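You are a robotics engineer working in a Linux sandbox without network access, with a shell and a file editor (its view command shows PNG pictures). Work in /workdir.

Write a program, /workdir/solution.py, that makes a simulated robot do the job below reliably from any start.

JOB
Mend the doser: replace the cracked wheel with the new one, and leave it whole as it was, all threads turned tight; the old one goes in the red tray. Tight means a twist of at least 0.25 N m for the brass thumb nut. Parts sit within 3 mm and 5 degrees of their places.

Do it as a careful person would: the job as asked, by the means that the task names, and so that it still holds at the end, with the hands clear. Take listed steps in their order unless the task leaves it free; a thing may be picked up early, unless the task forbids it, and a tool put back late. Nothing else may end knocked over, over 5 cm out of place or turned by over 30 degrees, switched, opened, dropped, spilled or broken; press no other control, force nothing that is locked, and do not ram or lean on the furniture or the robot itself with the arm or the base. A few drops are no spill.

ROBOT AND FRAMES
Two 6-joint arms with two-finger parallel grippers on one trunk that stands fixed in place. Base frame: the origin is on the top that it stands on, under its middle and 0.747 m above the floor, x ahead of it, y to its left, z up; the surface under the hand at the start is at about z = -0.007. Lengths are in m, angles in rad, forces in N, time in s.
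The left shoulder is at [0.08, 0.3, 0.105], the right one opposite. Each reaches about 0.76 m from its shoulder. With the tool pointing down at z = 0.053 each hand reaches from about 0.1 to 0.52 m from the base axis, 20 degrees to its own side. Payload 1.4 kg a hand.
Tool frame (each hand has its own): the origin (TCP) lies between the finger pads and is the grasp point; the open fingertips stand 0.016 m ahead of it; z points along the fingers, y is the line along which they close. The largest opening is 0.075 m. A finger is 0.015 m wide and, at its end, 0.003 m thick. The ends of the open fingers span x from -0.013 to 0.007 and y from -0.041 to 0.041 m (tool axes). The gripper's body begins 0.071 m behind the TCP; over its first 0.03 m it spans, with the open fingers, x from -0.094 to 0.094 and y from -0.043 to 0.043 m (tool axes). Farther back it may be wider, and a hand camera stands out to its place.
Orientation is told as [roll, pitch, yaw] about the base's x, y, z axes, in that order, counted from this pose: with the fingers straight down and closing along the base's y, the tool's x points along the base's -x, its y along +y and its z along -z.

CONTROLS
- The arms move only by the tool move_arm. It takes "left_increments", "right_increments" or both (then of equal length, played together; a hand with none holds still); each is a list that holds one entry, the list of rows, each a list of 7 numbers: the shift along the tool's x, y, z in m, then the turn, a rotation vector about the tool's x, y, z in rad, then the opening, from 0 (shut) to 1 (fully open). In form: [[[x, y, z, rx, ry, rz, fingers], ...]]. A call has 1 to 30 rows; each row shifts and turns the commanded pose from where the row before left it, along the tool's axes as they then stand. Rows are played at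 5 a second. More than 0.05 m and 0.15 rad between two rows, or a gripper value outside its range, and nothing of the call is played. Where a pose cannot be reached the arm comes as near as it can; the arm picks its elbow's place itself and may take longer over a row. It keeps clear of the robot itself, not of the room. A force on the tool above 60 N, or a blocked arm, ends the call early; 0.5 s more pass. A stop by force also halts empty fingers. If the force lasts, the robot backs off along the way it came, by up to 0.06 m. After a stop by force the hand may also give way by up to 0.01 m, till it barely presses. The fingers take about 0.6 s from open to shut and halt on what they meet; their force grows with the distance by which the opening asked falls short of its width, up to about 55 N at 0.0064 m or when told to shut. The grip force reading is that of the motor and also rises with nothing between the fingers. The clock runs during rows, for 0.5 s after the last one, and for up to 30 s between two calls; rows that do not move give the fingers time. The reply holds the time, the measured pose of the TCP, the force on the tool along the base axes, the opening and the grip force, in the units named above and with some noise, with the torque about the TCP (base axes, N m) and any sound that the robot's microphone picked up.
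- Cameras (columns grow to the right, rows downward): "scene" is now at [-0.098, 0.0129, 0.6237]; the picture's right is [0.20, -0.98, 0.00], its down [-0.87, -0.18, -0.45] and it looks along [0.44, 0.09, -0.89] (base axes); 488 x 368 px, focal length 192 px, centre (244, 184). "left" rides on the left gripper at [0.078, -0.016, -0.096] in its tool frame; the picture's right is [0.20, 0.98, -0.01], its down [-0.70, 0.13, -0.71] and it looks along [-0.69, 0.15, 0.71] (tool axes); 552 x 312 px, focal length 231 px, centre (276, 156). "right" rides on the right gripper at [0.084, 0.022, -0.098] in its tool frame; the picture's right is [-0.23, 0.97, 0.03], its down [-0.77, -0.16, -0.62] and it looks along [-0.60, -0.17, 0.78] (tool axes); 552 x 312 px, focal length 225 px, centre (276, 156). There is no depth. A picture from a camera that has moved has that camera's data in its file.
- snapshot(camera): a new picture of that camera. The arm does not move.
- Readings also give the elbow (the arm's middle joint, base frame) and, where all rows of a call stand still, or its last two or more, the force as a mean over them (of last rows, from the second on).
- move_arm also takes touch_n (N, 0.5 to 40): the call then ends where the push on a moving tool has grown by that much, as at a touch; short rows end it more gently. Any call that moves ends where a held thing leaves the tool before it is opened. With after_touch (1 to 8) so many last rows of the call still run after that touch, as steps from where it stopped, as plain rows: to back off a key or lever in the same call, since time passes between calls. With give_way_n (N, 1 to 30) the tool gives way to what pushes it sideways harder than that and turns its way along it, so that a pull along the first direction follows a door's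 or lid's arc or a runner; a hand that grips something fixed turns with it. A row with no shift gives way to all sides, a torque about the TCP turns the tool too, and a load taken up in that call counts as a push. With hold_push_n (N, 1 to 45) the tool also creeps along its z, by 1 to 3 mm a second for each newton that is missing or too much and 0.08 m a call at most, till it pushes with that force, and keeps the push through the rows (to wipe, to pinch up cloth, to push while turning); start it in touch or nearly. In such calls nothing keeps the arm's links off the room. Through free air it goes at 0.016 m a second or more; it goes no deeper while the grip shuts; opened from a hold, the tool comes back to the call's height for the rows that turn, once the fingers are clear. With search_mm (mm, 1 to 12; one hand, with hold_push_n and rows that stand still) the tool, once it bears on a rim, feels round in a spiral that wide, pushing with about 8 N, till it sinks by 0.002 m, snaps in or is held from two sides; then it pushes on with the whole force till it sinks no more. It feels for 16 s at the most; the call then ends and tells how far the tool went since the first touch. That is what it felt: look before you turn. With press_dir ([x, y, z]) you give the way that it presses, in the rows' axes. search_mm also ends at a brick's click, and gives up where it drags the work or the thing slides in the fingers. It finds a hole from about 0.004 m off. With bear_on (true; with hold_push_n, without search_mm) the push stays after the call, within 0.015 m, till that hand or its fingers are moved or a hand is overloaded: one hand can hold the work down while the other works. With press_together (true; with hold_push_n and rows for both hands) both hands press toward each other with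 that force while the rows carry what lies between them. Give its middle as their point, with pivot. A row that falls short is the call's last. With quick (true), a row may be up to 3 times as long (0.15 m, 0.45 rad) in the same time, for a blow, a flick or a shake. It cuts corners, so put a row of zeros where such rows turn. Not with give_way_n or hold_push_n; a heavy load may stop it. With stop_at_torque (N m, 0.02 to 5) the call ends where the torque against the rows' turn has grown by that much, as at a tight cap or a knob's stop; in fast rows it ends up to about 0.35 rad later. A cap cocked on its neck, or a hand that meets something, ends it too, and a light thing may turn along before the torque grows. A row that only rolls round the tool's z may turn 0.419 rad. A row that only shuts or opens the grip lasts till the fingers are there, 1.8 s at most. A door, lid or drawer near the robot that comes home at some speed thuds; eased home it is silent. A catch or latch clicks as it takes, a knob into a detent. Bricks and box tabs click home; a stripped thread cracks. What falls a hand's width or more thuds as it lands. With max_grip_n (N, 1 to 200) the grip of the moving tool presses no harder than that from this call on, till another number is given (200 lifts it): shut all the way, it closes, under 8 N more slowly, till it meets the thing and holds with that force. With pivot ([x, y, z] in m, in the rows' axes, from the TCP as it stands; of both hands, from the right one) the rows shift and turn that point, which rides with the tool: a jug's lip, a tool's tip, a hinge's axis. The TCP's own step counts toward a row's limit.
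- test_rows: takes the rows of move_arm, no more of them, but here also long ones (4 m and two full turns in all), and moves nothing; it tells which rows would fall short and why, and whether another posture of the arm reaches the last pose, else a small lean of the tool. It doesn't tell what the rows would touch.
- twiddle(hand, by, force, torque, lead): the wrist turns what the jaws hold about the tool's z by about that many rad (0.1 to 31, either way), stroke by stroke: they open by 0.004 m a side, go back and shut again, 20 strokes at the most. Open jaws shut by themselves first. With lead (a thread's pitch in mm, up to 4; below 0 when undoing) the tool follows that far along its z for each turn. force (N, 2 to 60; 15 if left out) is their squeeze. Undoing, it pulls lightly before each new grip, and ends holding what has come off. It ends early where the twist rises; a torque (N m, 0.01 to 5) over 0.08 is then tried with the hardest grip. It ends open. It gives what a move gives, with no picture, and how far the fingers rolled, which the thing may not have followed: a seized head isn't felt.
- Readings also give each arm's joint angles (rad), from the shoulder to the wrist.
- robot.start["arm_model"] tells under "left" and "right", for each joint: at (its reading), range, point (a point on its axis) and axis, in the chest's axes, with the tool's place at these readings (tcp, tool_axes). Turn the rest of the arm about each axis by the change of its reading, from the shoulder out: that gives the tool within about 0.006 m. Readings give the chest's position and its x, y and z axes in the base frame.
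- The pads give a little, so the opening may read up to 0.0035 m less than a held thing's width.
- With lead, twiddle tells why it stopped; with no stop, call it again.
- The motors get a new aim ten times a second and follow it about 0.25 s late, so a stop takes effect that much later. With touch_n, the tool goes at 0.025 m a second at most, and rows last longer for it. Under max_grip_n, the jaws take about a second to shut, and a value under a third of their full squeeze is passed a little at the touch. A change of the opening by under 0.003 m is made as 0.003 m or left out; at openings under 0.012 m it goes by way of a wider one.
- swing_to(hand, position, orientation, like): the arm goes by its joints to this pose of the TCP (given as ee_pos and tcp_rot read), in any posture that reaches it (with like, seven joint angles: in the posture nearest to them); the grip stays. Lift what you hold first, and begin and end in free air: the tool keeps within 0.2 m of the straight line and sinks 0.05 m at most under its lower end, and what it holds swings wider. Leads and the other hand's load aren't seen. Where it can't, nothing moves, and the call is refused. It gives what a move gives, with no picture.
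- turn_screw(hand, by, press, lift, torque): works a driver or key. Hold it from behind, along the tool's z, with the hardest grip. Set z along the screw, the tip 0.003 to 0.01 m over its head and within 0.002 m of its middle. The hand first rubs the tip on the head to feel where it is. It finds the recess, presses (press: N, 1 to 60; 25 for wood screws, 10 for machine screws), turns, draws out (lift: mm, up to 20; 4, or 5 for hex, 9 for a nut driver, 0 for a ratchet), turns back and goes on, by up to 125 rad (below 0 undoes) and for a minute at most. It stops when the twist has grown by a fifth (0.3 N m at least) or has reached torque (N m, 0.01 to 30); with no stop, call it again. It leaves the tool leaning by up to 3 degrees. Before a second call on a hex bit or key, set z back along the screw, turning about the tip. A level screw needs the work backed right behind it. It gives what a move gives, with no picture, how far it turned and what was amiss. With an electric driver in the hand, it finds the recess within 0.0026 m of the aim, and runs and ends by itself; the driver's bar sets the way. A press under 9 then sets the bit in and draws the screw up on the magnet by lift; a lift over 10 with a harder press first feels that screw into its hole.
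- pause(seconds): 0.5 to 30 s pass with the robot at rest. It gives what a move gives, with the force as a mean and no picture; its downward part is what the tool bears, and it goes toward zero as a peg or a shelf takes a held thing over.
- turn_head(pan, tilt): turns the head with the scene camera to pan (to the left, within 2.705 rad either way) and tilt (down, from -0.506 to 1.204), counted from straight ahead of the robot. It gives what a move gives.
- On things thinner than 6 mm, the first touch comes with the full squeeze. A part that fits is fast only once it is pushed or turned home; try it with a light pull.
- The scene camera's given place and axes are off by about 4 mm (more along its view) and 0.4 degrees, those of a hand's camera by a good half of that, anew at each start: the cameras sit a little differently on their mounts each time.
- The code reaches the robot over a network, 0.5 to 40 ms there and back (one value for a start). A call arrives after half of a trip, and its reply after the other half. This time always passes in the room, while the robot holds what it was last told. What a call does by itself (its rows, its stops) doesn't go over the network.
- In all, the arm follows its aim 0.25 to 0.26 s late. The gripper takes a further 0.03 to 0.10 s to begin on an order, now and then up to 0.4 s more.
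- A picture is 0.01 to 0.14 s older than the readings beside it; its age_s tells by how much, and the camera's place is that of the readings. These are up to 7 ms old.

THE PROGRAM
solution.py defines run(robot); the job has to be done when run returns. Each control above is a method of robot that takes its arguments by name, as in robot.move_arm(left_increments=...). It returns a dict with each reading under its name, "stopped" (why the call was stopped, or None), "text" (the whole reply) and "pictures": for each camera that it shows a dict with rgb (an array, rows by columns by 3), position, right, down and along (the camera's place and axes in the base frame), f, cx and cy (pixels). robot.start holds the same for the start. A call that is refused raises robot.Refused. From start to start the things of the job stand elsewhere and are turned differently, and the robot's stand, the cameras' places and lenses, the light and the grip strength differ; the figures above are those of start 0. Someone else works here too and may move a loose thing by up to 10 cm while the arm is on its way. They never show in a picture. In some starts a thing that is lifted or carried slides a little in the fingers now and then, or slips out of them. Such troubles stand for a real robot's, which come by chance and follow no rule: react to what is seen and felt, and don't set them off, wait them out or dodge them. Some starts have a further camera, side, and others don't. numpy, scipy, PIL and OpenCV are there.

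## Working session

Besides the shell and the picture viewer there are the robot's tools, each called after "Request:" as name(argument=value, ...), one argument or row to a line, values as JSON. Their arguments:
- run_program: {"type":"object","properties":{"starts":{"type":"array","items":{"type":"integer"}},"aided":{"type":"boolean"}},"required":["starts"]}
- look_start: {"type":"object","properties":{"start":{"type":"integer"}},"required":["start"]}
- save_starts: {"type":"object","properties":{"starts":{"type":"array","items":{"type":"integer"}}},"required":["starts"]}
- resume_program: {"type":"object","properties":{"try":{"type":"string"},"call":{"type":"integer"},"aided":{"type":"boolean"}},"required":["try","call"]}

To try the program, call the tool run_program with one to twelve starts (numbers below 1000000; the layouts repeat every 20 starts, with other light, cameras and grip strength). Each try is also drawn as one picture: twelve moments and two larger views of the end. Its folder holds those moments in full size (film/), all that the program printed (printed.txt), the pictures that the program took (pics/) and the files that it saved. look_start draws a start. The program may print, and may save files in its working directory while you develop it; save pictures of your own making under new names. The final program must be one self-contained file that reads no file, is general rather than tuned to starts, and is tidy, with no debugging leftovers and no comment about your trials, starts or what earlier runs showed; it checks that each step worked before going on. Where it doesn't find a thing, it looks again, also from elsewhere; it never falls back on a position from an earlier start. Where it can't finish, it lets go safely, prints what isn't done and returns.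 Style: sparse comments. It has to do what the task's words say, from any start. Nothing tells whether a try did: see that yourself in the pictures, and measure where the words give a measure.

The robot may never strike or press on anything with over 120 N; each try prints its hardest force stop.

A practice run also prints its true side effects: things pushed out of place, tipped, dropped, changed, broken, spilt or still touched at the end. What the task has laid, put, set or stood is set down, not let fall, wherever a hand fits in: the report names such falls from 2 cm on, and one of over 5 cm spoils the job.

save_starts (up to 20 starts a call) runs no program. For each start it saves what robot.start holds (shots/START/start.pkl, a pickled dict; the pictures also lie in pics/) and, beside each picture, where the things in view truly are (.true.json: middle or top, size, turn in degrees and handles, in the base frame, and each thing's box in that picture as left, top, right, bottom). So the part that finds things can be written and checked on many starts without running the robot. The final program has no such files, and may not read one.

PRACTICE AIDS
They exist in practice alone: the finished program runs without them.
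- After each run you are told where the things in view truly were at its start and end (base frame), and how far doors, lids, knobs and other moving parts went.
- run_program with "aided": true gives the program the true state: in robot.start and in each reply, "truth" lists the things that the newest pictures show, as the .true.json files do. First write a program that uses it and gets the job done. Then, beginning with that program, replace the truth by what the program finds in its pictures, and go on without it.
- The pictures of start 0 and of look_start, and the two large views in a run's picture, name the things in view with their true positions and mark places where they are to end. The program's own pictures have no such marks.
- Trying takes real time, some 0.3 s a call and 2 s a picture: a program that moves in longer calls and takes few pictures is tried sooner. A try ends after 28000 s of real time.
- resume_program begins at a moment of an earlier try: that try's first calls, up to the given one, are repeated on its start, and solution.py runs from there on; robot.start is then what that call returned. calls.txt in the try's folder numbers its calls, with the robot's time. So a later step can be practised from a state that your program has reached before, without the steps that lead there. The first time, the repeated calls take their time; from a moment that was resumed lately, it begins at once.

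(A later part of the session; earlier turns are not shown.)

```bash
cd /workdir && sed -n 1,330p src/g_job.py
```

```text
# ---------------------------------------------------------------- the job

class Job:
    """While a part is held, grip is the hand's pose in the part's frame, and grasp what it was at first."""
    ROLL, LEAD = 1.8, 1.0 / (2 * np.pi)

    def __init__(self, robot):
        self.arms = [Arm(robot, side) for side in ("left", "right")]
        self.scene, self.arm, self.troubles = Scene(self.arms), None, (Failed, robot.Refused)
        self.held = self.grasp = self.grip = None

    # looking

    def lookout(self, bearing, out, height, roll):
        place = self.arm.chain.base * [1, 1, 0] + out * direction(bearing) + UP * (self.scene.table + height)
        return self.arm.reach(tool_pose(place, bearing - roll * np.sign(self.arm.chain.base[1])))

    def look_down(self, point, roll):
        out = np.clip(norm((point - self.arm.chain.base)[:2]), 0.19, 0.42)
        way = self.way_to(self.lookout(self.arm.bearing(point), out, 0.165, roll), 50 * MM)
        if way:
            self.arm.swing(*way, opening=50 * MM)
        return self.arm.look()

    def perch(self, arm, bearing, roll, pitch):
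        bearing, roll = np.sign(arm.chain.base[1]) * np.array([bearing, roll])
        place = arm.chain.base * [1, 1, 0] + 0.2 * direction(bearing) + 0.2 * UP
        return arm.reach(tool_pose(place, bearing, pitch) @ pose(turn=UP * roll))

    def find_doser(self):
        scene, views = self.scene, []
        doser = Thing("doser", scene.assembly(), "orange", (HOPPER_X, 117.6, 19), 2 * np.pi)
        for arm in self.arms:
            arm.swing(arm.reach(tool_pose([*arm.hand()[:2, 3], 0.19], arm.bearing(arm.hand()[:3, 3]), 0.4)))
        for bearing, pitch in ((0, 0.33), (-0.6, 0.6), (0, 0.7), (-0.3, 0.33)):
            fresh = [] if views else [arm.first_view for arm in self.arms]
            for arm in self.arms:
                for roll in (1.6, 0.55, -0.55, -1.6):
                    arm.swing(self.perch(arm, bearing, roll, pitch), opening=15 * MM)
                    fresh.append(arm.look())
                if not views:
                    arm.find_mount([view for view in fresh if view.arm is arm])
            views += fresh
            found = [fit for view in fresh for fit in scene.search(view, doser, (0.3, 0), 0.6)
                     if fit.support > 0.52 and fit.score > 120]
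            note("found", *found)
            if found:
                best = max(found, key=lambda fit: fit.score)
                scene.learn(best)
                for view in views:
                    if view is not best.view:
                        self.see_doser(view.place())
                return views
        raise Failed("the doser is not in sight")

    def see_doser(self, view, without=None):
        others = [(self.held.shape * self.scene.unit, view.hand @ inv(self.grip))] if self.held else []
        seen = self.scene.sight_doser(view, others, without)
        note("doser", seen, self.scene.doser)
        if seen and not self.held:
            in_camera = inv(view.T) @ seen.T
            self.scene.learn(seen)
            seen.T = view.place().T @ in_camera
        return seen

    def use(self, arm):
        """Changes over to this arm, which first takes its bearings on the doser."""
        if arm is self.arm:
            return []
        if self.arm:
            self.travel(self.arm.rest)
        self.arm, views, sightings = arm, [], 0
        for y, roll in ((0, -1.6), (0.06, -0.8), (-0.06, -0.3), (-0.06, 0.8), (0.06, 1.2), (0, 1.6)):
            views.append(self.look_down(apply(self.scene.doser, (0, y, 0)), roll))
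            sightings += self.see_doser(views[-1]) is not None
        if sightings < 2:
            raise Failed("the doser is not where it seemed to be")
        return views

    def survey(self):
        scene, views = self.scene, self.find_doser()
        near, far = scene.nearest_first()
        for arm in self.arms:
            # An arm rests off to its own side, unless that is toward the wall behind the doser.
            arm.rest = min((self.perch(arm, bearing, 1.6, 0.33) for bearing in (0, 0.6)),
                           key=lambda q: apply(inv(scene.doser), arm.hand(q)[:3, 3])[0])
        far.swing(far.rest)
        views = [view.place() for view in views + self.use(near)]
        missing = [thing for thing in (scene.tray, scene.new) if not self.spot(thing, views)]
        scene.map_table(views)
        for thing in missing:
            self.hunt(thing)
        # The cover needs the most room, so its place is kept free.
        places = Planner(scene, near, scene.cover).spare_places(tool_pose(scene.cover.handle * scene.unit, 0))
        scene.cover.T = places[0] if places else None

    def candidates(self, thing, views, reach):
        """What may be this thing in these pictures."""
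        scene, shape = self.scene, thing.shape * self.scene.size(thing)
        middle = (scene.doser if thing.T is None else thing.T)[:3, 3]
        twins = [scene.seat(other) if other.seated else other.T for other in scene.parts
                 if other is not thing and other.shape is thing.shape and (other.seated or other.T is not None)]

        def is_credible(fit):
            place = apply(inv(scene.doser), fit.T[:3, 3])
            return (fit.count > len(fit.view.visible(shape, fit.T, whole=True)[0]) / 2
                    and place[0] < 0.3 and norm(place[:2]) < (0.6 if place[2] < 0.05 else 0.09)
                    and all(norm(gap(fit.T, T)[:3] * [1, 1, 0.3]) > 0.018 for T in twins + thing.mistaken))

        return [fit for view in views for rest in scene.rests(thing)
                for fit in scene.search(view, thing, middle, reach, scene.standing(thing), *rest) if is_credible(fit)]

    def spot(self, thing, views, reach=0.6):
        """Looks for a loose thing in these pictures."""
        found = [fit for fit in self.candidates(thing, views, reach) if fit.support > thing.proof - 0.08 * thing.upset]
        note("spot " + thing.name, *["%.2f/%d/%.1f/t%.0f" % (f.support, f.count, f.surprise, np.degrees(np.pi - lean(f.T))) for f in sorted(found, key=lambda f: -f.score)[:4]])
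        if found:
            T = max(found, key=lambda fit: fit.score + 20 * (fit.view.arm is self.arm)).T
            thing.T = T if thing.upset else self.on_table(T if thing.period else nudged(thing.T, gap(thing.T, T)[:3]))
        return bool(found)

    def examine(self, part):
        """Looks at a small part from several sides to see which way up it lies; tells whether it is there."""
        scene, arm, place, views = self.scene, self.arm, part.T[:3, 3], []
        for roll in (-1.7, 0, 1.7):
            for height in (0.06, 0.1, 0.15):
                q = arm.reach(tool_pose(place + UP * height, arm.bearing(place) + roll))
                way = scene.obstacles(arm)(apply(arm.hand(q), self.body(60 * MM))) > ROOMY and self.way_to(q, 60 * MM)
                if way:
                    arm.swing(*way, opening=60 * MM)
                    break
            views.append(arm.look())

        def support(T):
            fits = [self.see_lying(view, part, T) for view in views]
            return sum(fit.score for fit in fits if fit.count) / (30 + sum(fit.count for fit in fits))

        found = [(support(fit.T), fit.T) for fit in self.candidates(part, views, 0.06)]
        note("examine " + part.name, *["%.2f/0/0/t%.0f" % (s, np.degrees(np.pi - lean(T))) for s, T in sorted(found, key=lambda e: -e[0])[:6]])
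        worth, part.T = max([(0.2, part.T), *found], key=lambda entry: entry[0])
        return worth > 0.2

    def see_lying(self, view, part, T):
        spread = joined(self.scene.spread(view, T[:3, 3]), loose(2 * MM), self.spin(part, T, 0.03))
        return locate(view, part.shape * self.scene.unit, T, spread, self.scene.standing(part))

    def on_table(self, T):
        return pose([*T[:2, 3], self.scene.table], UP * heading(T[:3, 0]))

    def hunt(self, thing, needed=True):
        """Looks for a thing from one lookout after another, each time where it is likeliest to show."""
        scene, arm, load = self.scene, self.arm, self.load()
        middle = (scene.doser if thing.T is None else thing.T)[:3, 3]
        cells = level_grid(middle, 0.5, 0.025, scene.table).reshape(-1, 3)
        odds = (np.linalg.norm(cells - middle, axis=1) + (1 if thing.T is None else 0.05)) ** -3
        rim = circle(0, 0, 0, thing.radius * scene.size(thing), 6)[:, None, :3]
        width = arm.width if load else 15 * MM
        view, body, clearance, sights = arm.preview(width, load), self.body(), scene.obstacles(arm), []
        for out, bearing, roll in product((0.2, 0.3, 0.4), np.linspace(-1.5, 1.5, 11), (0, 1.5, -1.5)):
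            q = self.lookout(bearing, out, 0.15, roll)
            if clearance(apply(arm.hand(q), body)) > ROOMY:
                view.T = arm.hand(q) @ arm.mount
                hidden = scene.assembly().hides(*[apply(inv(scene.doser), p) / scene.unit for p in (cells, view.T[:3, 3])])
                near = np.clip(2 - np.linalg.norm(cells - view.T[:3, 3], axis=1) / 0.3, 0, 1)
                sights.append((q, view.shows(cells + rim).mean(axis=0) ** 3 * near * ~hidden))
        for _ in range(min(12, len(sights))):
            q, shown = sights.pop(int(np.argmax([shown @ odds for _, shown in sights])))
            way = self.way_to(q)
            if way:
                arm.swing(*way, opening=None if load else width)
                view, odds = arm.look().place(load), odds * (1 - 0.9 * shown)
                if self.spot(thing, [view]):
                    return scene.map_table([view])
        if needed:
            raise Failed(f"the {thing.name} is not in sight")

    def see_held(self, view):
        """Finds how the part sits between the fingers."""
        part, axes, best = self.held, np.kron(np.eye(2), view.hand[:3, :3]), -1
        for slack, pitch in [(1, 0), *product([4], (0, 0.25, -0.25, 0.5, -0.5, 0.75, -0.75, 1, -1))]:
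            guess = view.hand @ pose(turn=(0, pitch, 0)) @ inv(self.grasp)
            spread = axes @ np.diag([1.5 * MM * slack, 0.3 * MM, 0.7 * MM * slack, 0.008, 0.02 * slack, 0.001])
            spread = joined(shifted(spread, view.hand[:3, 3], guess[:3, 3]), self.spin(part, guess, 0.02 * slack))
            fit = locate(view, part.shape * self.scene.unit, guess, spread)
            worth = fit.support - 0.05 * (slack > 1) - 0.1 * (pitch != 0)
            if worth > best:
                best, seen = worth, fit
            if slack > 1 and not pitch and seen.support > 0.55:
                break
        note("held", "-", "-", seen, view.hand @ inv(self.grasp))
        if seen.support < 0.35 or not self.has(part):
            raise Failed(f"the {part.name} is not to be seen in the hand")
        before, self.grip = self.grip, inv(seen.T) @ view.hand
        if norm(gap(before, self.grip)[3:5]) > 0.2:
            self.grasp = self.grip
            raise Failed(f"the {part.name} has swung round in the fingers")
        return seen.T

    def spin(self, part, T, angle):
        return shifted(loose(yaw=angle * (part.period > 0)), apply(T, part.handle * self.scene.unit), T[:3, 3])

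    def is_seated(self, part, slack=2.5 * MM):
        """Looks, also from elsewhere, whether a part sits in its place."""
        scene, (x, z, radius) = self.scene, part.patch * self.scene.unit
        for roll in (None, -1, 1):
            view = self.look_down(scene.seat(part)[:3, 3], roll) if roll else self.arm.look()
            doser = scene.sight_doser(view)
            seat, spread = scene.seat(part, doser and doser.T), loose(0.4 * MM, slack, 0.02, 0.05 * bool(part.period))
            seen = locate(view, part.shape * scene.unit, seat, spread, scene.standing(part))
            tint = tinted(view, part.tint, apply(seen.T, circle(x, 0, z, 0.45 * radius, 12)[:, :3])).mean()
            miss = gap(seat, seen.T)
            note("off seat", doser, seen, seat, tint / 1000)
            if seen.support > 0.45 and tint > 0.3 and norm(miss[:3]) < slack and norm(miss[3:]) < 0.07:
                return True
        return False

    # moving

    def load(self):
        return [apply(inv(self.grip), self.held.shape.marks[:, :3] * self.scene.unit)] if self.held else []

    def body(self, opening=0.0):
        points = self.arm.body(max(self.arm.width, opening))
        if self.held:
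            underside = self.held.shape.marks[:, :3] * [1, 1, 0] * self.scene.unit
            points = np.vstack([points, *self.load(), apply(inv(self.grip), underside)])
        return points

    def way_to(self, goal, opening=None):
        arm, bounds = self.arm, (self.body(opening or 0), self.scene.obstacles(self.arm, floor=25 * MM))
        for stops in ([arm.q, goal], [arm.q, arm.rest, goal]):
            legs = [route(arm, *ends, *bounds) for ends in zip(stops, stops[1:])]
            if all(legs):
                return sum(legs, [])
        return None

    def travel(self, goal, opening=None):
        way = self.way_to(goal, opening)
        if not way:
            raise Failed("there is no clear way for the hand")
        self.arm.swing(*way, opening=opening)

    def settle(self, T, tolerance=0.7 * MM):
        before = 0.0
        for tries in range(7):
            self.arm.line(T)
            miss = gap(self.arm.hand(), T)
            note("settle", miss)
            if max(norm(miss[:2]) / tolerance, abs(miss[2]) / (1.2 * MM)) < 1 + 0.15 * tries ** 2:
                return
            if norm(miss[:3]) > 12 * MM or min(norm(miss[:3]), before) > 5 * MM:
                break
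            before = norm(miss[:3])
        raise Failed("something is in the hand's way")

    def choose_grip(self, part, goals):
        """A grip that suits one of the goals or, failing that, any grip."""
        T = self.scene.seat(part) if part.seated else part.T
        for aims, arm, wary in product((goals, ()), self.scene.nearest_first(), (True, False)):
            grip = Planner(self.scene, arm, part, wary).grip(T, aims)
            if grip is not None:
                self.use(arm)
                return grip
        raise Failed(f"the {part.name} cannot be reached")

    def opening(self, part):
        return part.width * self.scene.unit + 12 * MM

    def overlap(self, part):
        """How far the fingertips reach below the top of a part that they hold."""
        return (part.height - part.handle[2]) * self.scene.unit + TIP

    def has(self, part):
        return abs(self.arm.width + MM - part.width * self.scene.unit) < 3 * MM

    def close_on(self, part, T):
        self.arm.grip(0.0)
        note("closed", self.arm.width, gap(T @ self.grip, self.arm.hand()))
        if not self.has(part):
            self.arm.grip(self.opening(part))
            raise Failed(f"the fingers missed the {part.name}")
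        grasp = inv(T) @ self.arm.hand()
        grasp[:3, 3] -= grasp[:3, 1] * (grasp[:3, 1] @ (grasp[:3, 3] - part.handle * self.scene.unit))
        self.held, self.grasp, self.grip = part, grasp, grasp
        part.T, part.upset, part.mistaken = None, not is_upright(T), []

    def take_at_seat(self, part, grip):
        """Shuts the fingers on a part on the doser; gives the part's pose."""
        scene, arm = self.scene, self.arm
        self.travel(arm.reach(raised(scene.seat(part) @ grip, self.overlap(part) + 10 * MM)), self.opening(part))
        seen = self.see_doser(arm.look())
        T, self.grip = scene.seat(part, seen and seen.T), grip
        self.settle(T @ grip)
        self.close_on(part, T)
        return T

    def bear(self, T, rise, push):
        """Moves the hand along the upright through T while it pushes down with this force."""
        self.arm.line(raised(T, self.arm.hand()[2, 3] - T[2, 3] + rise), 4 * MM, free=False, push=push)

    def lift_off(self, part, T):
        arm, start, pull = self.arm, self.arm.hand(), 0
        clear = (T @ self.grip)[2, 3] + part.depth * self.scene.unit + 4 * MM
        while arm.hand()[2, 3] < clear:
            before = arm.hand()[2, 3]
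            self.bear(start, np.clip(clear - before + 3 * MM, 6 * MM, 12 * MM), -pull)
            note("lift", pull, gap(start, arm.hand()), arm)
            pull += 5 * (arm.hand()[2, 3] < before + 3 * MM)
            if pull > 40:
                raise Failed(f"the {part.name} does not come off")
        part.seated = False
        self.see_held(arm.look())

    def pick_up(self, part, goals):
        for lenience in (0.9, 0.85, 0.75, 0.7, 0.6):
            if part.upset and not self.examine(part):
                part.mistaken.append(part.T)
                self.hunt(part)
                continue
            grip, arm = self.choose_grip(part, goals), self.arm
            self.travel(arm.reach(raised(part.T @ grip, self.overlap(part) + 20 * MM)), self.opening(part) + 8 * MM)
            view = arm.look()
            seen = self.see_lying(view, part, part.T)
            note("lying", seen, part.T)
            if seen.support > lenience * part.proof * (1 if is_upright(part.T) else 0.7):
                break
            if not self.spot(part, [view], 0.15):
                self.hunt(part)
```

```bash
cd /workdir && sed -n 331,640p src/g_job.py; cat src/c_shapes.py
```

```text
        else:
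            raise Failed(f"the {part.name} is not where it seemed to be")
        part.T, self.grip = seen.T, grip
        self.settle(seen.T @ grip)
        self.close_on(part, seen.T)
        arm.line(raised(arm.hand(), 15 * MM), 5 * MM)
        self.see_held(arm.look())

    def take(self, part, goals=()):
        if part.seated and part in self.scene.nuts:
            self.unscrew(part)
        elif part.seated:
            self.lift_off(part, self.take_at_seat(part, self.choose_grip(part, goals)))
        elif part is not self.held:
            self.pick_up(part, goals)

    def fetch(self, part, goals):
        """Takes the part, anew if the grip suits none of the goals; gives the goal that suits best."""
        for _ in range(6):
            self.take(part, goals)
            cost, goal = Planner(self.scene, self.arm, part, False).best_of(goals, self.grip)
            note("cost", cost / 1000)
            if cost < np.inf and not part.upset and (part is self.scene.old or self.arm is self.scene.nearest_first()[0]):
                return goal
            self.lay_aside(goals)
        raise Failed(f"no grip on the {part.name} suits its place")

    def lay_aside(self, goals=()):
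        """Sets the held part down on bare table, as nearly upright as the hand can lean."""
        axis = np.cross(UP, self.grip[:3, 2])
        for most, wary in ((0.78, True), (0.7, False), (0.63, False), (0.5, False)):
            tilt = pose(turn=axis / (norm(axis) + 1e-9) * max(lean(self.grip) - most, 0))
            tilt = raised(tilt, -self.scene.bottom(self.held, tilt))
            planner = Planner(self.scene, self.arm, self.held, wary)
            places = planner.spare_places(tilt @ self.grip, sideways=tilt[2, 2] < 0.7)
            if places:
                break
        note("lay aside", most / 1000, lean(self.grip) / 1000)
        if goals and is_upright(tilt):
            places.sort(key=lambda T: planner.grip(T, goals) is None)
        self.set_down([T @ tilt for T in places])

    def lower(self, goal):
        """Lets the hand down to goal in short pushes; gives how far above it the hand stays."""
        arm, left, stalls = self.arm, gap(goal, self.arm.hand())[2], 0
        while left > 0.5 * MM and stalls < 2:
            arm.line(raised(goal, max(left - (9 + 4 * stalls) * MM, -4 * MM)), 2 * MM, free=False)
            note("lower", gap(goal, arm.hand()), arm)
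            before, left = left, gap(goal, arm.hand())[2]
            stalls = stalls + 1 if left > before - 1.5 * MM else 0
        return left

    def set_down(self, places):
        arm, part = self.arm, self.held
        for T in places:
            way = self.way_to(arm.reach(raised(T @ self.grip, 30 * MM)))
            if way:
                break
        else:
            raise Failed(f"there is no room to set the {part.name} down")
        arm.swing(*way)
        self.see_held(arm.look())
        if self.lower(raised(T @ self.grip, -6 * MM)) > 16 * MM:
            raise Failed(f"something lies under the {part.name}")
        note("down", gap(T @ self.grip, arm.hand()))
        part.T = self.on_table(arm.hand() @ inv(self.grip))
        self.release()

    def release(self):
        part, self.held = self.held, None
        self.arm.grip(self.opening(part))
        self.arm.line(raised(self.arm.hand(), self.overlap(part) + 12 * MM))

    def hold_over_seat(self, part, goal, height):
        """Brings the held part to this height over its seat by sight; gives the seat as seen."""
        for tolerance in np.linspace(0.8, 2.5, 9) * MM:
            view = self.arm.look()
            T = self.see_held(view)
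            seen = self.see_doser(view)
            seat = (seen.T if seen else self.scene.doser) @ goal
            miss = gap(T, raised(seat, height))
            note("over", miss)
            if norm(miss[:2]) < tolerance and abs(miss[2]) < 2.5 * MM and norm(miss[3:]) < 25 * tolerance:
                return seat
            self.settle(raised(seat, height) @ self.grip, 0.6 * MM)
        raise Failed(f"the {part.name} does not line up with its seat")

    def slide_on(self, part, period, entry, rest):
        """Lets a part down its pins from entry to rest (mm over its seat); gives the seat as seen."""
        T = self.fetch(part, turned(self.scene.seat(part), period))
        scene, arm, self.arm.heard = self.scene, self.arm, ""
        self.travel(arm.reach(raised(T @ self.grip, part.depth * scene.unit + 8 * MM)))
        height = entry * scene.unit + 3.5 * MM
        for radius, count in ((0, 1), (1.4 * MM, 6), (2.6 * MM, 10), (3.8 * MM, 14)):
            seat = self.hold_over_seat(part, inv(scene.doser) @ T, height)
            for aside in circle(0, 0, 0, radius, count):
                hand = nudged(seat @ self.grip, aside[:3])
                if radius:
                    self.settle(raised(hand, height), MM)
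                if self.lower(hand) < rest * scene.unit:
                    part.seated = True
                    return seat
                arm.line(raised(hand, height + 2 * MM), 4 * MM)
        raise Failed(f"the {part.name} does not go on")

    def press_home(self, knob, seat):
        """Presses on the knob with the shut fingertips until it snaps in."""
        arm, hand = self.arm, seat @ self.grip
        hand = nudged(hand, apply(seat, UP * knob.height * self.scene.unit) - apply(hand, (5.5 * MM, 0, TIP)))
        arm.grip(0.0)
        self.settle(raised(hand, 4 * MM))
        self.lower(raised(hand, -2 * MM))
        for push in range(14, 57, 7):
            self.bear(hand, 0, push)
            note("pushed", push, gap(hand, arm.hand()), arm)
            if "snap" in arm.heard or arm.stopped:
                break
        self.bear(hand, 0, push / 2)
        arm.line(raised(hand, 15 * MM), 4 * MM)
        arm.grip(self.opening(knob))

    # threads

    def roll(self, hand):
        """How far the hand is turned clockwise from looking straight away from its arm's foot."""
        return wrap(self.arm.bearing(hand[:3, 3]) - heading(-hand[:3, 0]))

    def rolled(self, T, roll):
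        """The hand's pose at this roll, with the nut that it grips at T."""
        return T @ pose(turn=UP * (self.roll(T @ self.grip) - roll)) @ self.grip

    def turn(self, T, roll, lead=0.0, **options):
        """Rolls the hand about the nut at T, following a thread's lead; gives the nut's new place."""
        start, T = self.roll(self.arm.hand()), pose(T[:3, 3])
        angles = np.linspace(0, roll - start, int(abs(roll - start) / 0.38) + 2)[1:]
        places = [raised(T, -angle * lead * self.scene.unit) for angle in angles]
        self.arm.follow([self.rolled(place, start + angle) for place, angle in zip(places, angles)], **options)
        return raised(T, (start - self.roll(self.arm.hand())) * lead * self.scene.unit)

    def take_nut(self, nut, roll):
        self.use(self.scene.nearest_first()[0])
        seat = self.scene.seat(nut)
        yaw = self.arm.bearing(seat[:3, 3]) - roll - heading(seat[:3, 0])
        return self.take_at_seat(nut, tool_pose(nut.handle * self.scene.unit, yaw))

    def regrip(self, nut, T, roll):
        self.held, self.grip = None, tool_pose(nut.handle * self.scene.unit, 0)
        self.arm.grip(self.opening(nut))
        T = self.turn(T, roll)
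        self.settle(self.rolled(T, roll), 1.0 * MM)
        self.close_on(nut, T)

    def on_thread(self):
        """Tries the held nut with a light pull."""
        before = self.arm.hand()
        self.arm.line(raised(before, 10 * MM), 4 * MM, free=False)
        note("pulled", gap(before, self.arm.hand())[:3], self.arm)
        return self.arm.hand()[2, 3] < before[2, 3] + 5 * MM

    def unscrew(self, nut):
        seat = T = self.take_nut(nut, self.ROLL)
        for _ in range(30):
            T = raised(self.turn(raised(T, MM), -self.ROLL, self.LEAD, free=False), -MM)
            if not self.on_thread():
                return self.lift_off(nut, seat)
            T[2, 3] = min(T[2, 3], seat[2, 3] + 8 * MM)
            self.regrip(nut, T, self.ROLL)
        raise Failed(f"the {nut.name} does not come off")

    def tighten(self, nut, T):
        """Turns on in small steps; tells whether the nut has borne well over the twist asked for."""
        self.regrip(nut, T, -self.ROLL)
        last, twists = 0.0, []
        for angle in np.arange(0.08, 1.25, 0.08):
            self.turn(T, angle - self.ROLL, free=False)
            twist = self.arm.twist()
            last, twists = twist, np.r_[twists, (last + twist) / 2]
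            note("twist", twist, gap(T @ self.grip, self.arm.hand())[:3], self.arm)
            if twists[-1] > 0.46:
                break
        return twists.max() > 0.34

    # steps

    def take_off(self, part):
        self.take(part)
        self.lay_aside()

    def discard(self, part):
        tray = self.scene.tray
        self.take(part, turned(raised(tray.T, 3 * MM), 0))
        self.hunt(tray)
        self.set_down([self.fetch(part, turned(raised(tray.T, 3 * MM), 0))])
        self.hunt(tray)
        self.hunt(part)
        note("in tray", gap(tray.T, part.T))
        if np.abs(apply(inv(tray.T), part.T[:3, 3])).max() > 0.04:
            raise Failed(f"the {part.name} is not in the tray")

    def put_on(self, part):
        scene = self.scene
        entry = STUD_TOP - part.seat[2] if part is scene.cover else part.depth
        seat = self.slide_on(part, part.period or 2 * np.pi, entry, 7 if part is scene.knob else 2)
        self.release()
        if part is scene.knob and "snap" not in self.arm.heard:
            self.press_home(part, seat)
        if not self.is_seated(part):
            raise Failed(f"the {part.name} does not sit in its place")

    def screw_on(self, nut):
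        seat = self.take_nut(nut, -self.ROLL) if nut.seated else self.slide_on(nut, 0, nut.depth, nut.depth - 6)
        T = raised(seat, gap(seat @ self.grip, self.arm.hand())[2])
        for _ in range(30):
            self.regrip(nut, T, -self.ROLL)
            T = raised(self.turn(raised(T, -2 * MM), self.ROLL, self.LEAD, free=False, stop_at_torque=0.2), 2 * MM)
            T[2, 3] = max(T[2, 3], seat[2, 3])
            note("turned", gap(T @ self.grip, self.arm.hand())[:3], T[2, 3] - seat[2, 3], self.arm)
            if self.arm.stopped and T[2, 3] < seat[2, 3] + 3 * MM and self.tighten(nut, T):
                self.release()
                if self.is_seated(nut):
                    return
                break
        raise Failed(f"the {nut.name} does not get tight in its place")

    def steps(self):
        scene = self.scene
        return [*[("take off", self.take_off, part) for part in (scene.knob, *scene.nuts, scene.cover)],
                ("discard", self.discard, scene.old),
                *[("put on", self.put_on, part) for part in (scene.new, scene.cover)],
                *[("screw tight", self.screw_on, nut) for nut in scene.nuts],
                ("put on", self.put_on, scene.knob)]

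    # mishaps

    def attempt(self, step, part):
        for tries in range(7):
            try:
                if tries:
                    self.recover()
                return step(part)
            except self.troubles as trouble:
                note("TROUBLE", traceback.format_exc())
                print(f"Trouble: {trouble}.")
                self.arm.bad_postures.append(self.arm.q)
                part.upset, part.mistaken = not part.period, []
        raise Failed(f"seven tries with the {part.name} came to nothing")

    def recover(self):
        """Gets the hand free and looks where things now are."""
        arm, part = self.arm, self.held
        if part and part.seated:
            self.release()
        arm.line(raised(arm.hand(), 30 * MM), 5 * MM, free=False)
        if self.held and not self.has(part):
            self.held, T = None, self.on_table(arm.hand() @ inv(self.grip))
            part.seated = norm(gap(T, self.scene.seat(part))[:2]) < 0.05 and self.is_seated(part, 10 * MM)
            part.T = None if part.seated else T
        for thing in self.scene.lying():
            self.hunt(thing, needed=False)

    def withdraw(self):
        """Sets down what is still held and takes the hand away from the work."""
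        if self.held and not self.held.seated:
            try:
                self.lay_aside()
            except self.troubles:
                self.lower(raised(self.arm.hand(), self.scene.table - self.arm.hand()[2, 3]))
        if self.held:
            self.release()
        if self.arm:
            self.travel(self.arm.rest)


def run(robot):
    job = Job(robot)
    steps = job.steps()
    try:
        job.survey()
        while steps:
            job.attempt(*steps[0][1:])
            steps.pop(0)
    except job.troubles as trouble:
        print(f"Stopped: {trouble}.")
    try:
        job.withdraw()
    except job.troubles as trouble:
        print(f"The hand is not clear: {trouble}.")
    left = "; ".join(f"{words} the {part.name}" for words, _, part in steps)
    print(f"Not done: {left}." if steps else "The doser is mended.")


FINGER_BACK = [(6.9, 2.7, 16.1), (7.6, 7.5, -12.4), (6.6, 24.5, -51.4), (6.6, 25.4, -61)]
FINGER_FACE = [(5.7, 0.3, 16.8), (-6.7, -0.3, 12.7), (-55, 2.5, -42)]
FINGER_ROOT = [(7, 0, -64), (7, 26, -64), (-76, 0, -66), (-76, 26, -66)]
PALM = [(x, y, z) for x in (-94, 9) for y in (-48, 48) for z in (-62, -104)]
TIP, WIDEST = 16 * MM, 75 * MM
STUD_Y, STUD_TOP, SPINDLE_TOP, HOPPER_X = 74, 88, 101.2, 39.8


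def finger_shape(width, eye):
    """The fingers' outline in the tool's axes."""
    marks = []
    for side in (-1, 1):
        lines = [polyline(FINGER_BACK, [10, 14, 4]), polyline([(6, 0.9, 16.6), (6.6, 2.1, 16.3)], [3])]
        if width / 2 - side * eye[1] > 3 * MM:
            lines.append(polyline(FINGER_FACE, [3, 16]))
        marks.append((np.vstack(lines) + [0, width / 2 / MM, 0, 0, 0, 0]) * [1, side, 1, 1, side, 1])
    return Shape(marks) * MM


def hand_hulls(width):
    """The gripper as convex bodies in the tool's axes."""
    knee = [FINGER_BACK[1], (7.6, 0, -12.4), (-29, 0, -12.4), (-29, 7.5, -12.4)]
    pieces = [FINGER_BACK[:1] + FINGER_FACE[:2] + knee, knee + FINGER_BACK[2:] + FINGER_ROOT]
    fingers = [(np.array(p) * MM + [0, width / 2, 0]) * [1, side, 1] for p in pieces for side in (-1, 1)]
    return fingers + [np.array(PALM) * MM]


def diamond(z, density=1):
    """The outline of the housing and its cover, counter-clockwise."""
    middle, end = 59, 13.7
    a = np.arcsin((middle - end) / STUD_Y)
    flank = polyline([middle * direction(a) + [0, 0, z], end * direction(a) + [0, STUD_Y, z]], [11 * density])
    half = np.vstack([circle(0, 0, z, middle, 16 * density, (-a, a)), flank, flank * [-1, 1, 1, 1, -1, 1],
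                      circle(0, STUD_Y, z, end, 7 * density, (a, np.pi - a))])
    return np.vstack([half, half * [-1, -1, 1, -1, -1, 1]])


def rounded_box(z, x, y, corner):
    x, y = x - corner, y - corner
    quarter = np.vstack([polyline([(x + corner, 0, z), (x + corner, y, z)], [7]),
                         circle(x, y, z, corner, 2, (0, np.pi / 2)),
                         polyline([(x, y + corner, z), (0, y + corner, z)], [7])])
    return np.vstack([quarter * [a, b, 1, a, b, 1] for a in (-1, 1) for b in (-1, 1)])


STUD = Shape([circle(0, 0, STUD_TOP, 1.6, 4)], [(0, 0, 3, 71, 85)])
SPINDLE = Shape([circle(0, 0, SPINDLE_TOP, 2.8, 8)], blocks=[(0, 0, 4, 54, 99)])
HOUSING = Shape(
    [polyline([(x, y * 92.3, 4.3) for x, y in ((-55.2, -1), (-55.2, 1), (64.8, 1), (64.8, -1), (-55.2, -1))],
              [28, 18, 28, 18]),
     diamond(42.6), diamond(65.7), circle(0, 0, 65.5, 51.2, 60), circle(-37, 0, 54, 9.6, 14)],
    blocks=[(0, STUD_Y * k, 59 - 45.3 * abs(k), 42.6, 65.5) for k in np.linspace(-1, 1, 9)]
    + [(0, y, 10, 4, 43) for y in (-62, 62)])
WHEEL = Shape(
    [circle(0, 0, 11, 50, 56), circle(0, 0, 0, 50, 40), circle(0, 0, 30.6, 11.15, 22), circle(0, 0, 30.6, 4.7, 12)]
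    + [circle(*(37 * direction(k * np.pi / 3))[:2], 11, 9.5, 14) for k in range(6)],
    [(0, 0, 11.15, 11, 30.6), (0, 0, 50, 0, 11)])
COVER = Shape(
    [circle(0, 0, 4.5, 11.8, 20), circle(HOPPER_X, 0, 51.9, 18.4, 32), circle(HOPPER_X, 0, 47.85, 19.45, 16),
     circle(HOPPER_X, 0, 24.8, 18.8, 20)],
    [(HOPPER_X, 0, 18.8, 24.8, 47.85)], [(HOPPER_X, 0, 18.4, 47.85, 51.9)],
    [diamond(4.5, 2), diamond(0, 2) * [1, 1, 1, -1, -1, 1]])
NUT = Shape([circle(0, 0, 14.6, 11.75, 32), circle(0, 0, 5.45, 11.85, 22), circle(0, 0, 14.6, 2.9, 10),
             circle(0, 0, 5.45, 7, 14), circle(0, 0, 0, 7, 18), circle(0, 0, 0, 2.9, 10)],
            [(0, 0, 11.85, 5.45, 14.6), (0, 0, 7, 0, 5.45)])
KNOB = Shape([circle(0, 0, 23.2, 12.25, 32), circle(0, 0, 19.35, 14.75, 32), circle(0, 0, 0.1, 14.75, 32),
              circle(0, 0, 0.1, 4.8, 14)],
             [(0, 0, 15.1, 1, 18.4)], [(0, 0, 12.25, 18.4, 23.2), (0, 0, 13.4, 18.4, 21.3)])
TRAY = Shape([rounded_box(24, 79.7, 74.7, 12), rounded_box(0.5, 77, 72, 10)],
             blocks=[(x, y, 55, 0, 25) for x in (-22, 22) for y in (-17, 17)]
             + [(x, y, 22, 0, 25) for x in (-56, 56) for y in (-51, 51)])
```

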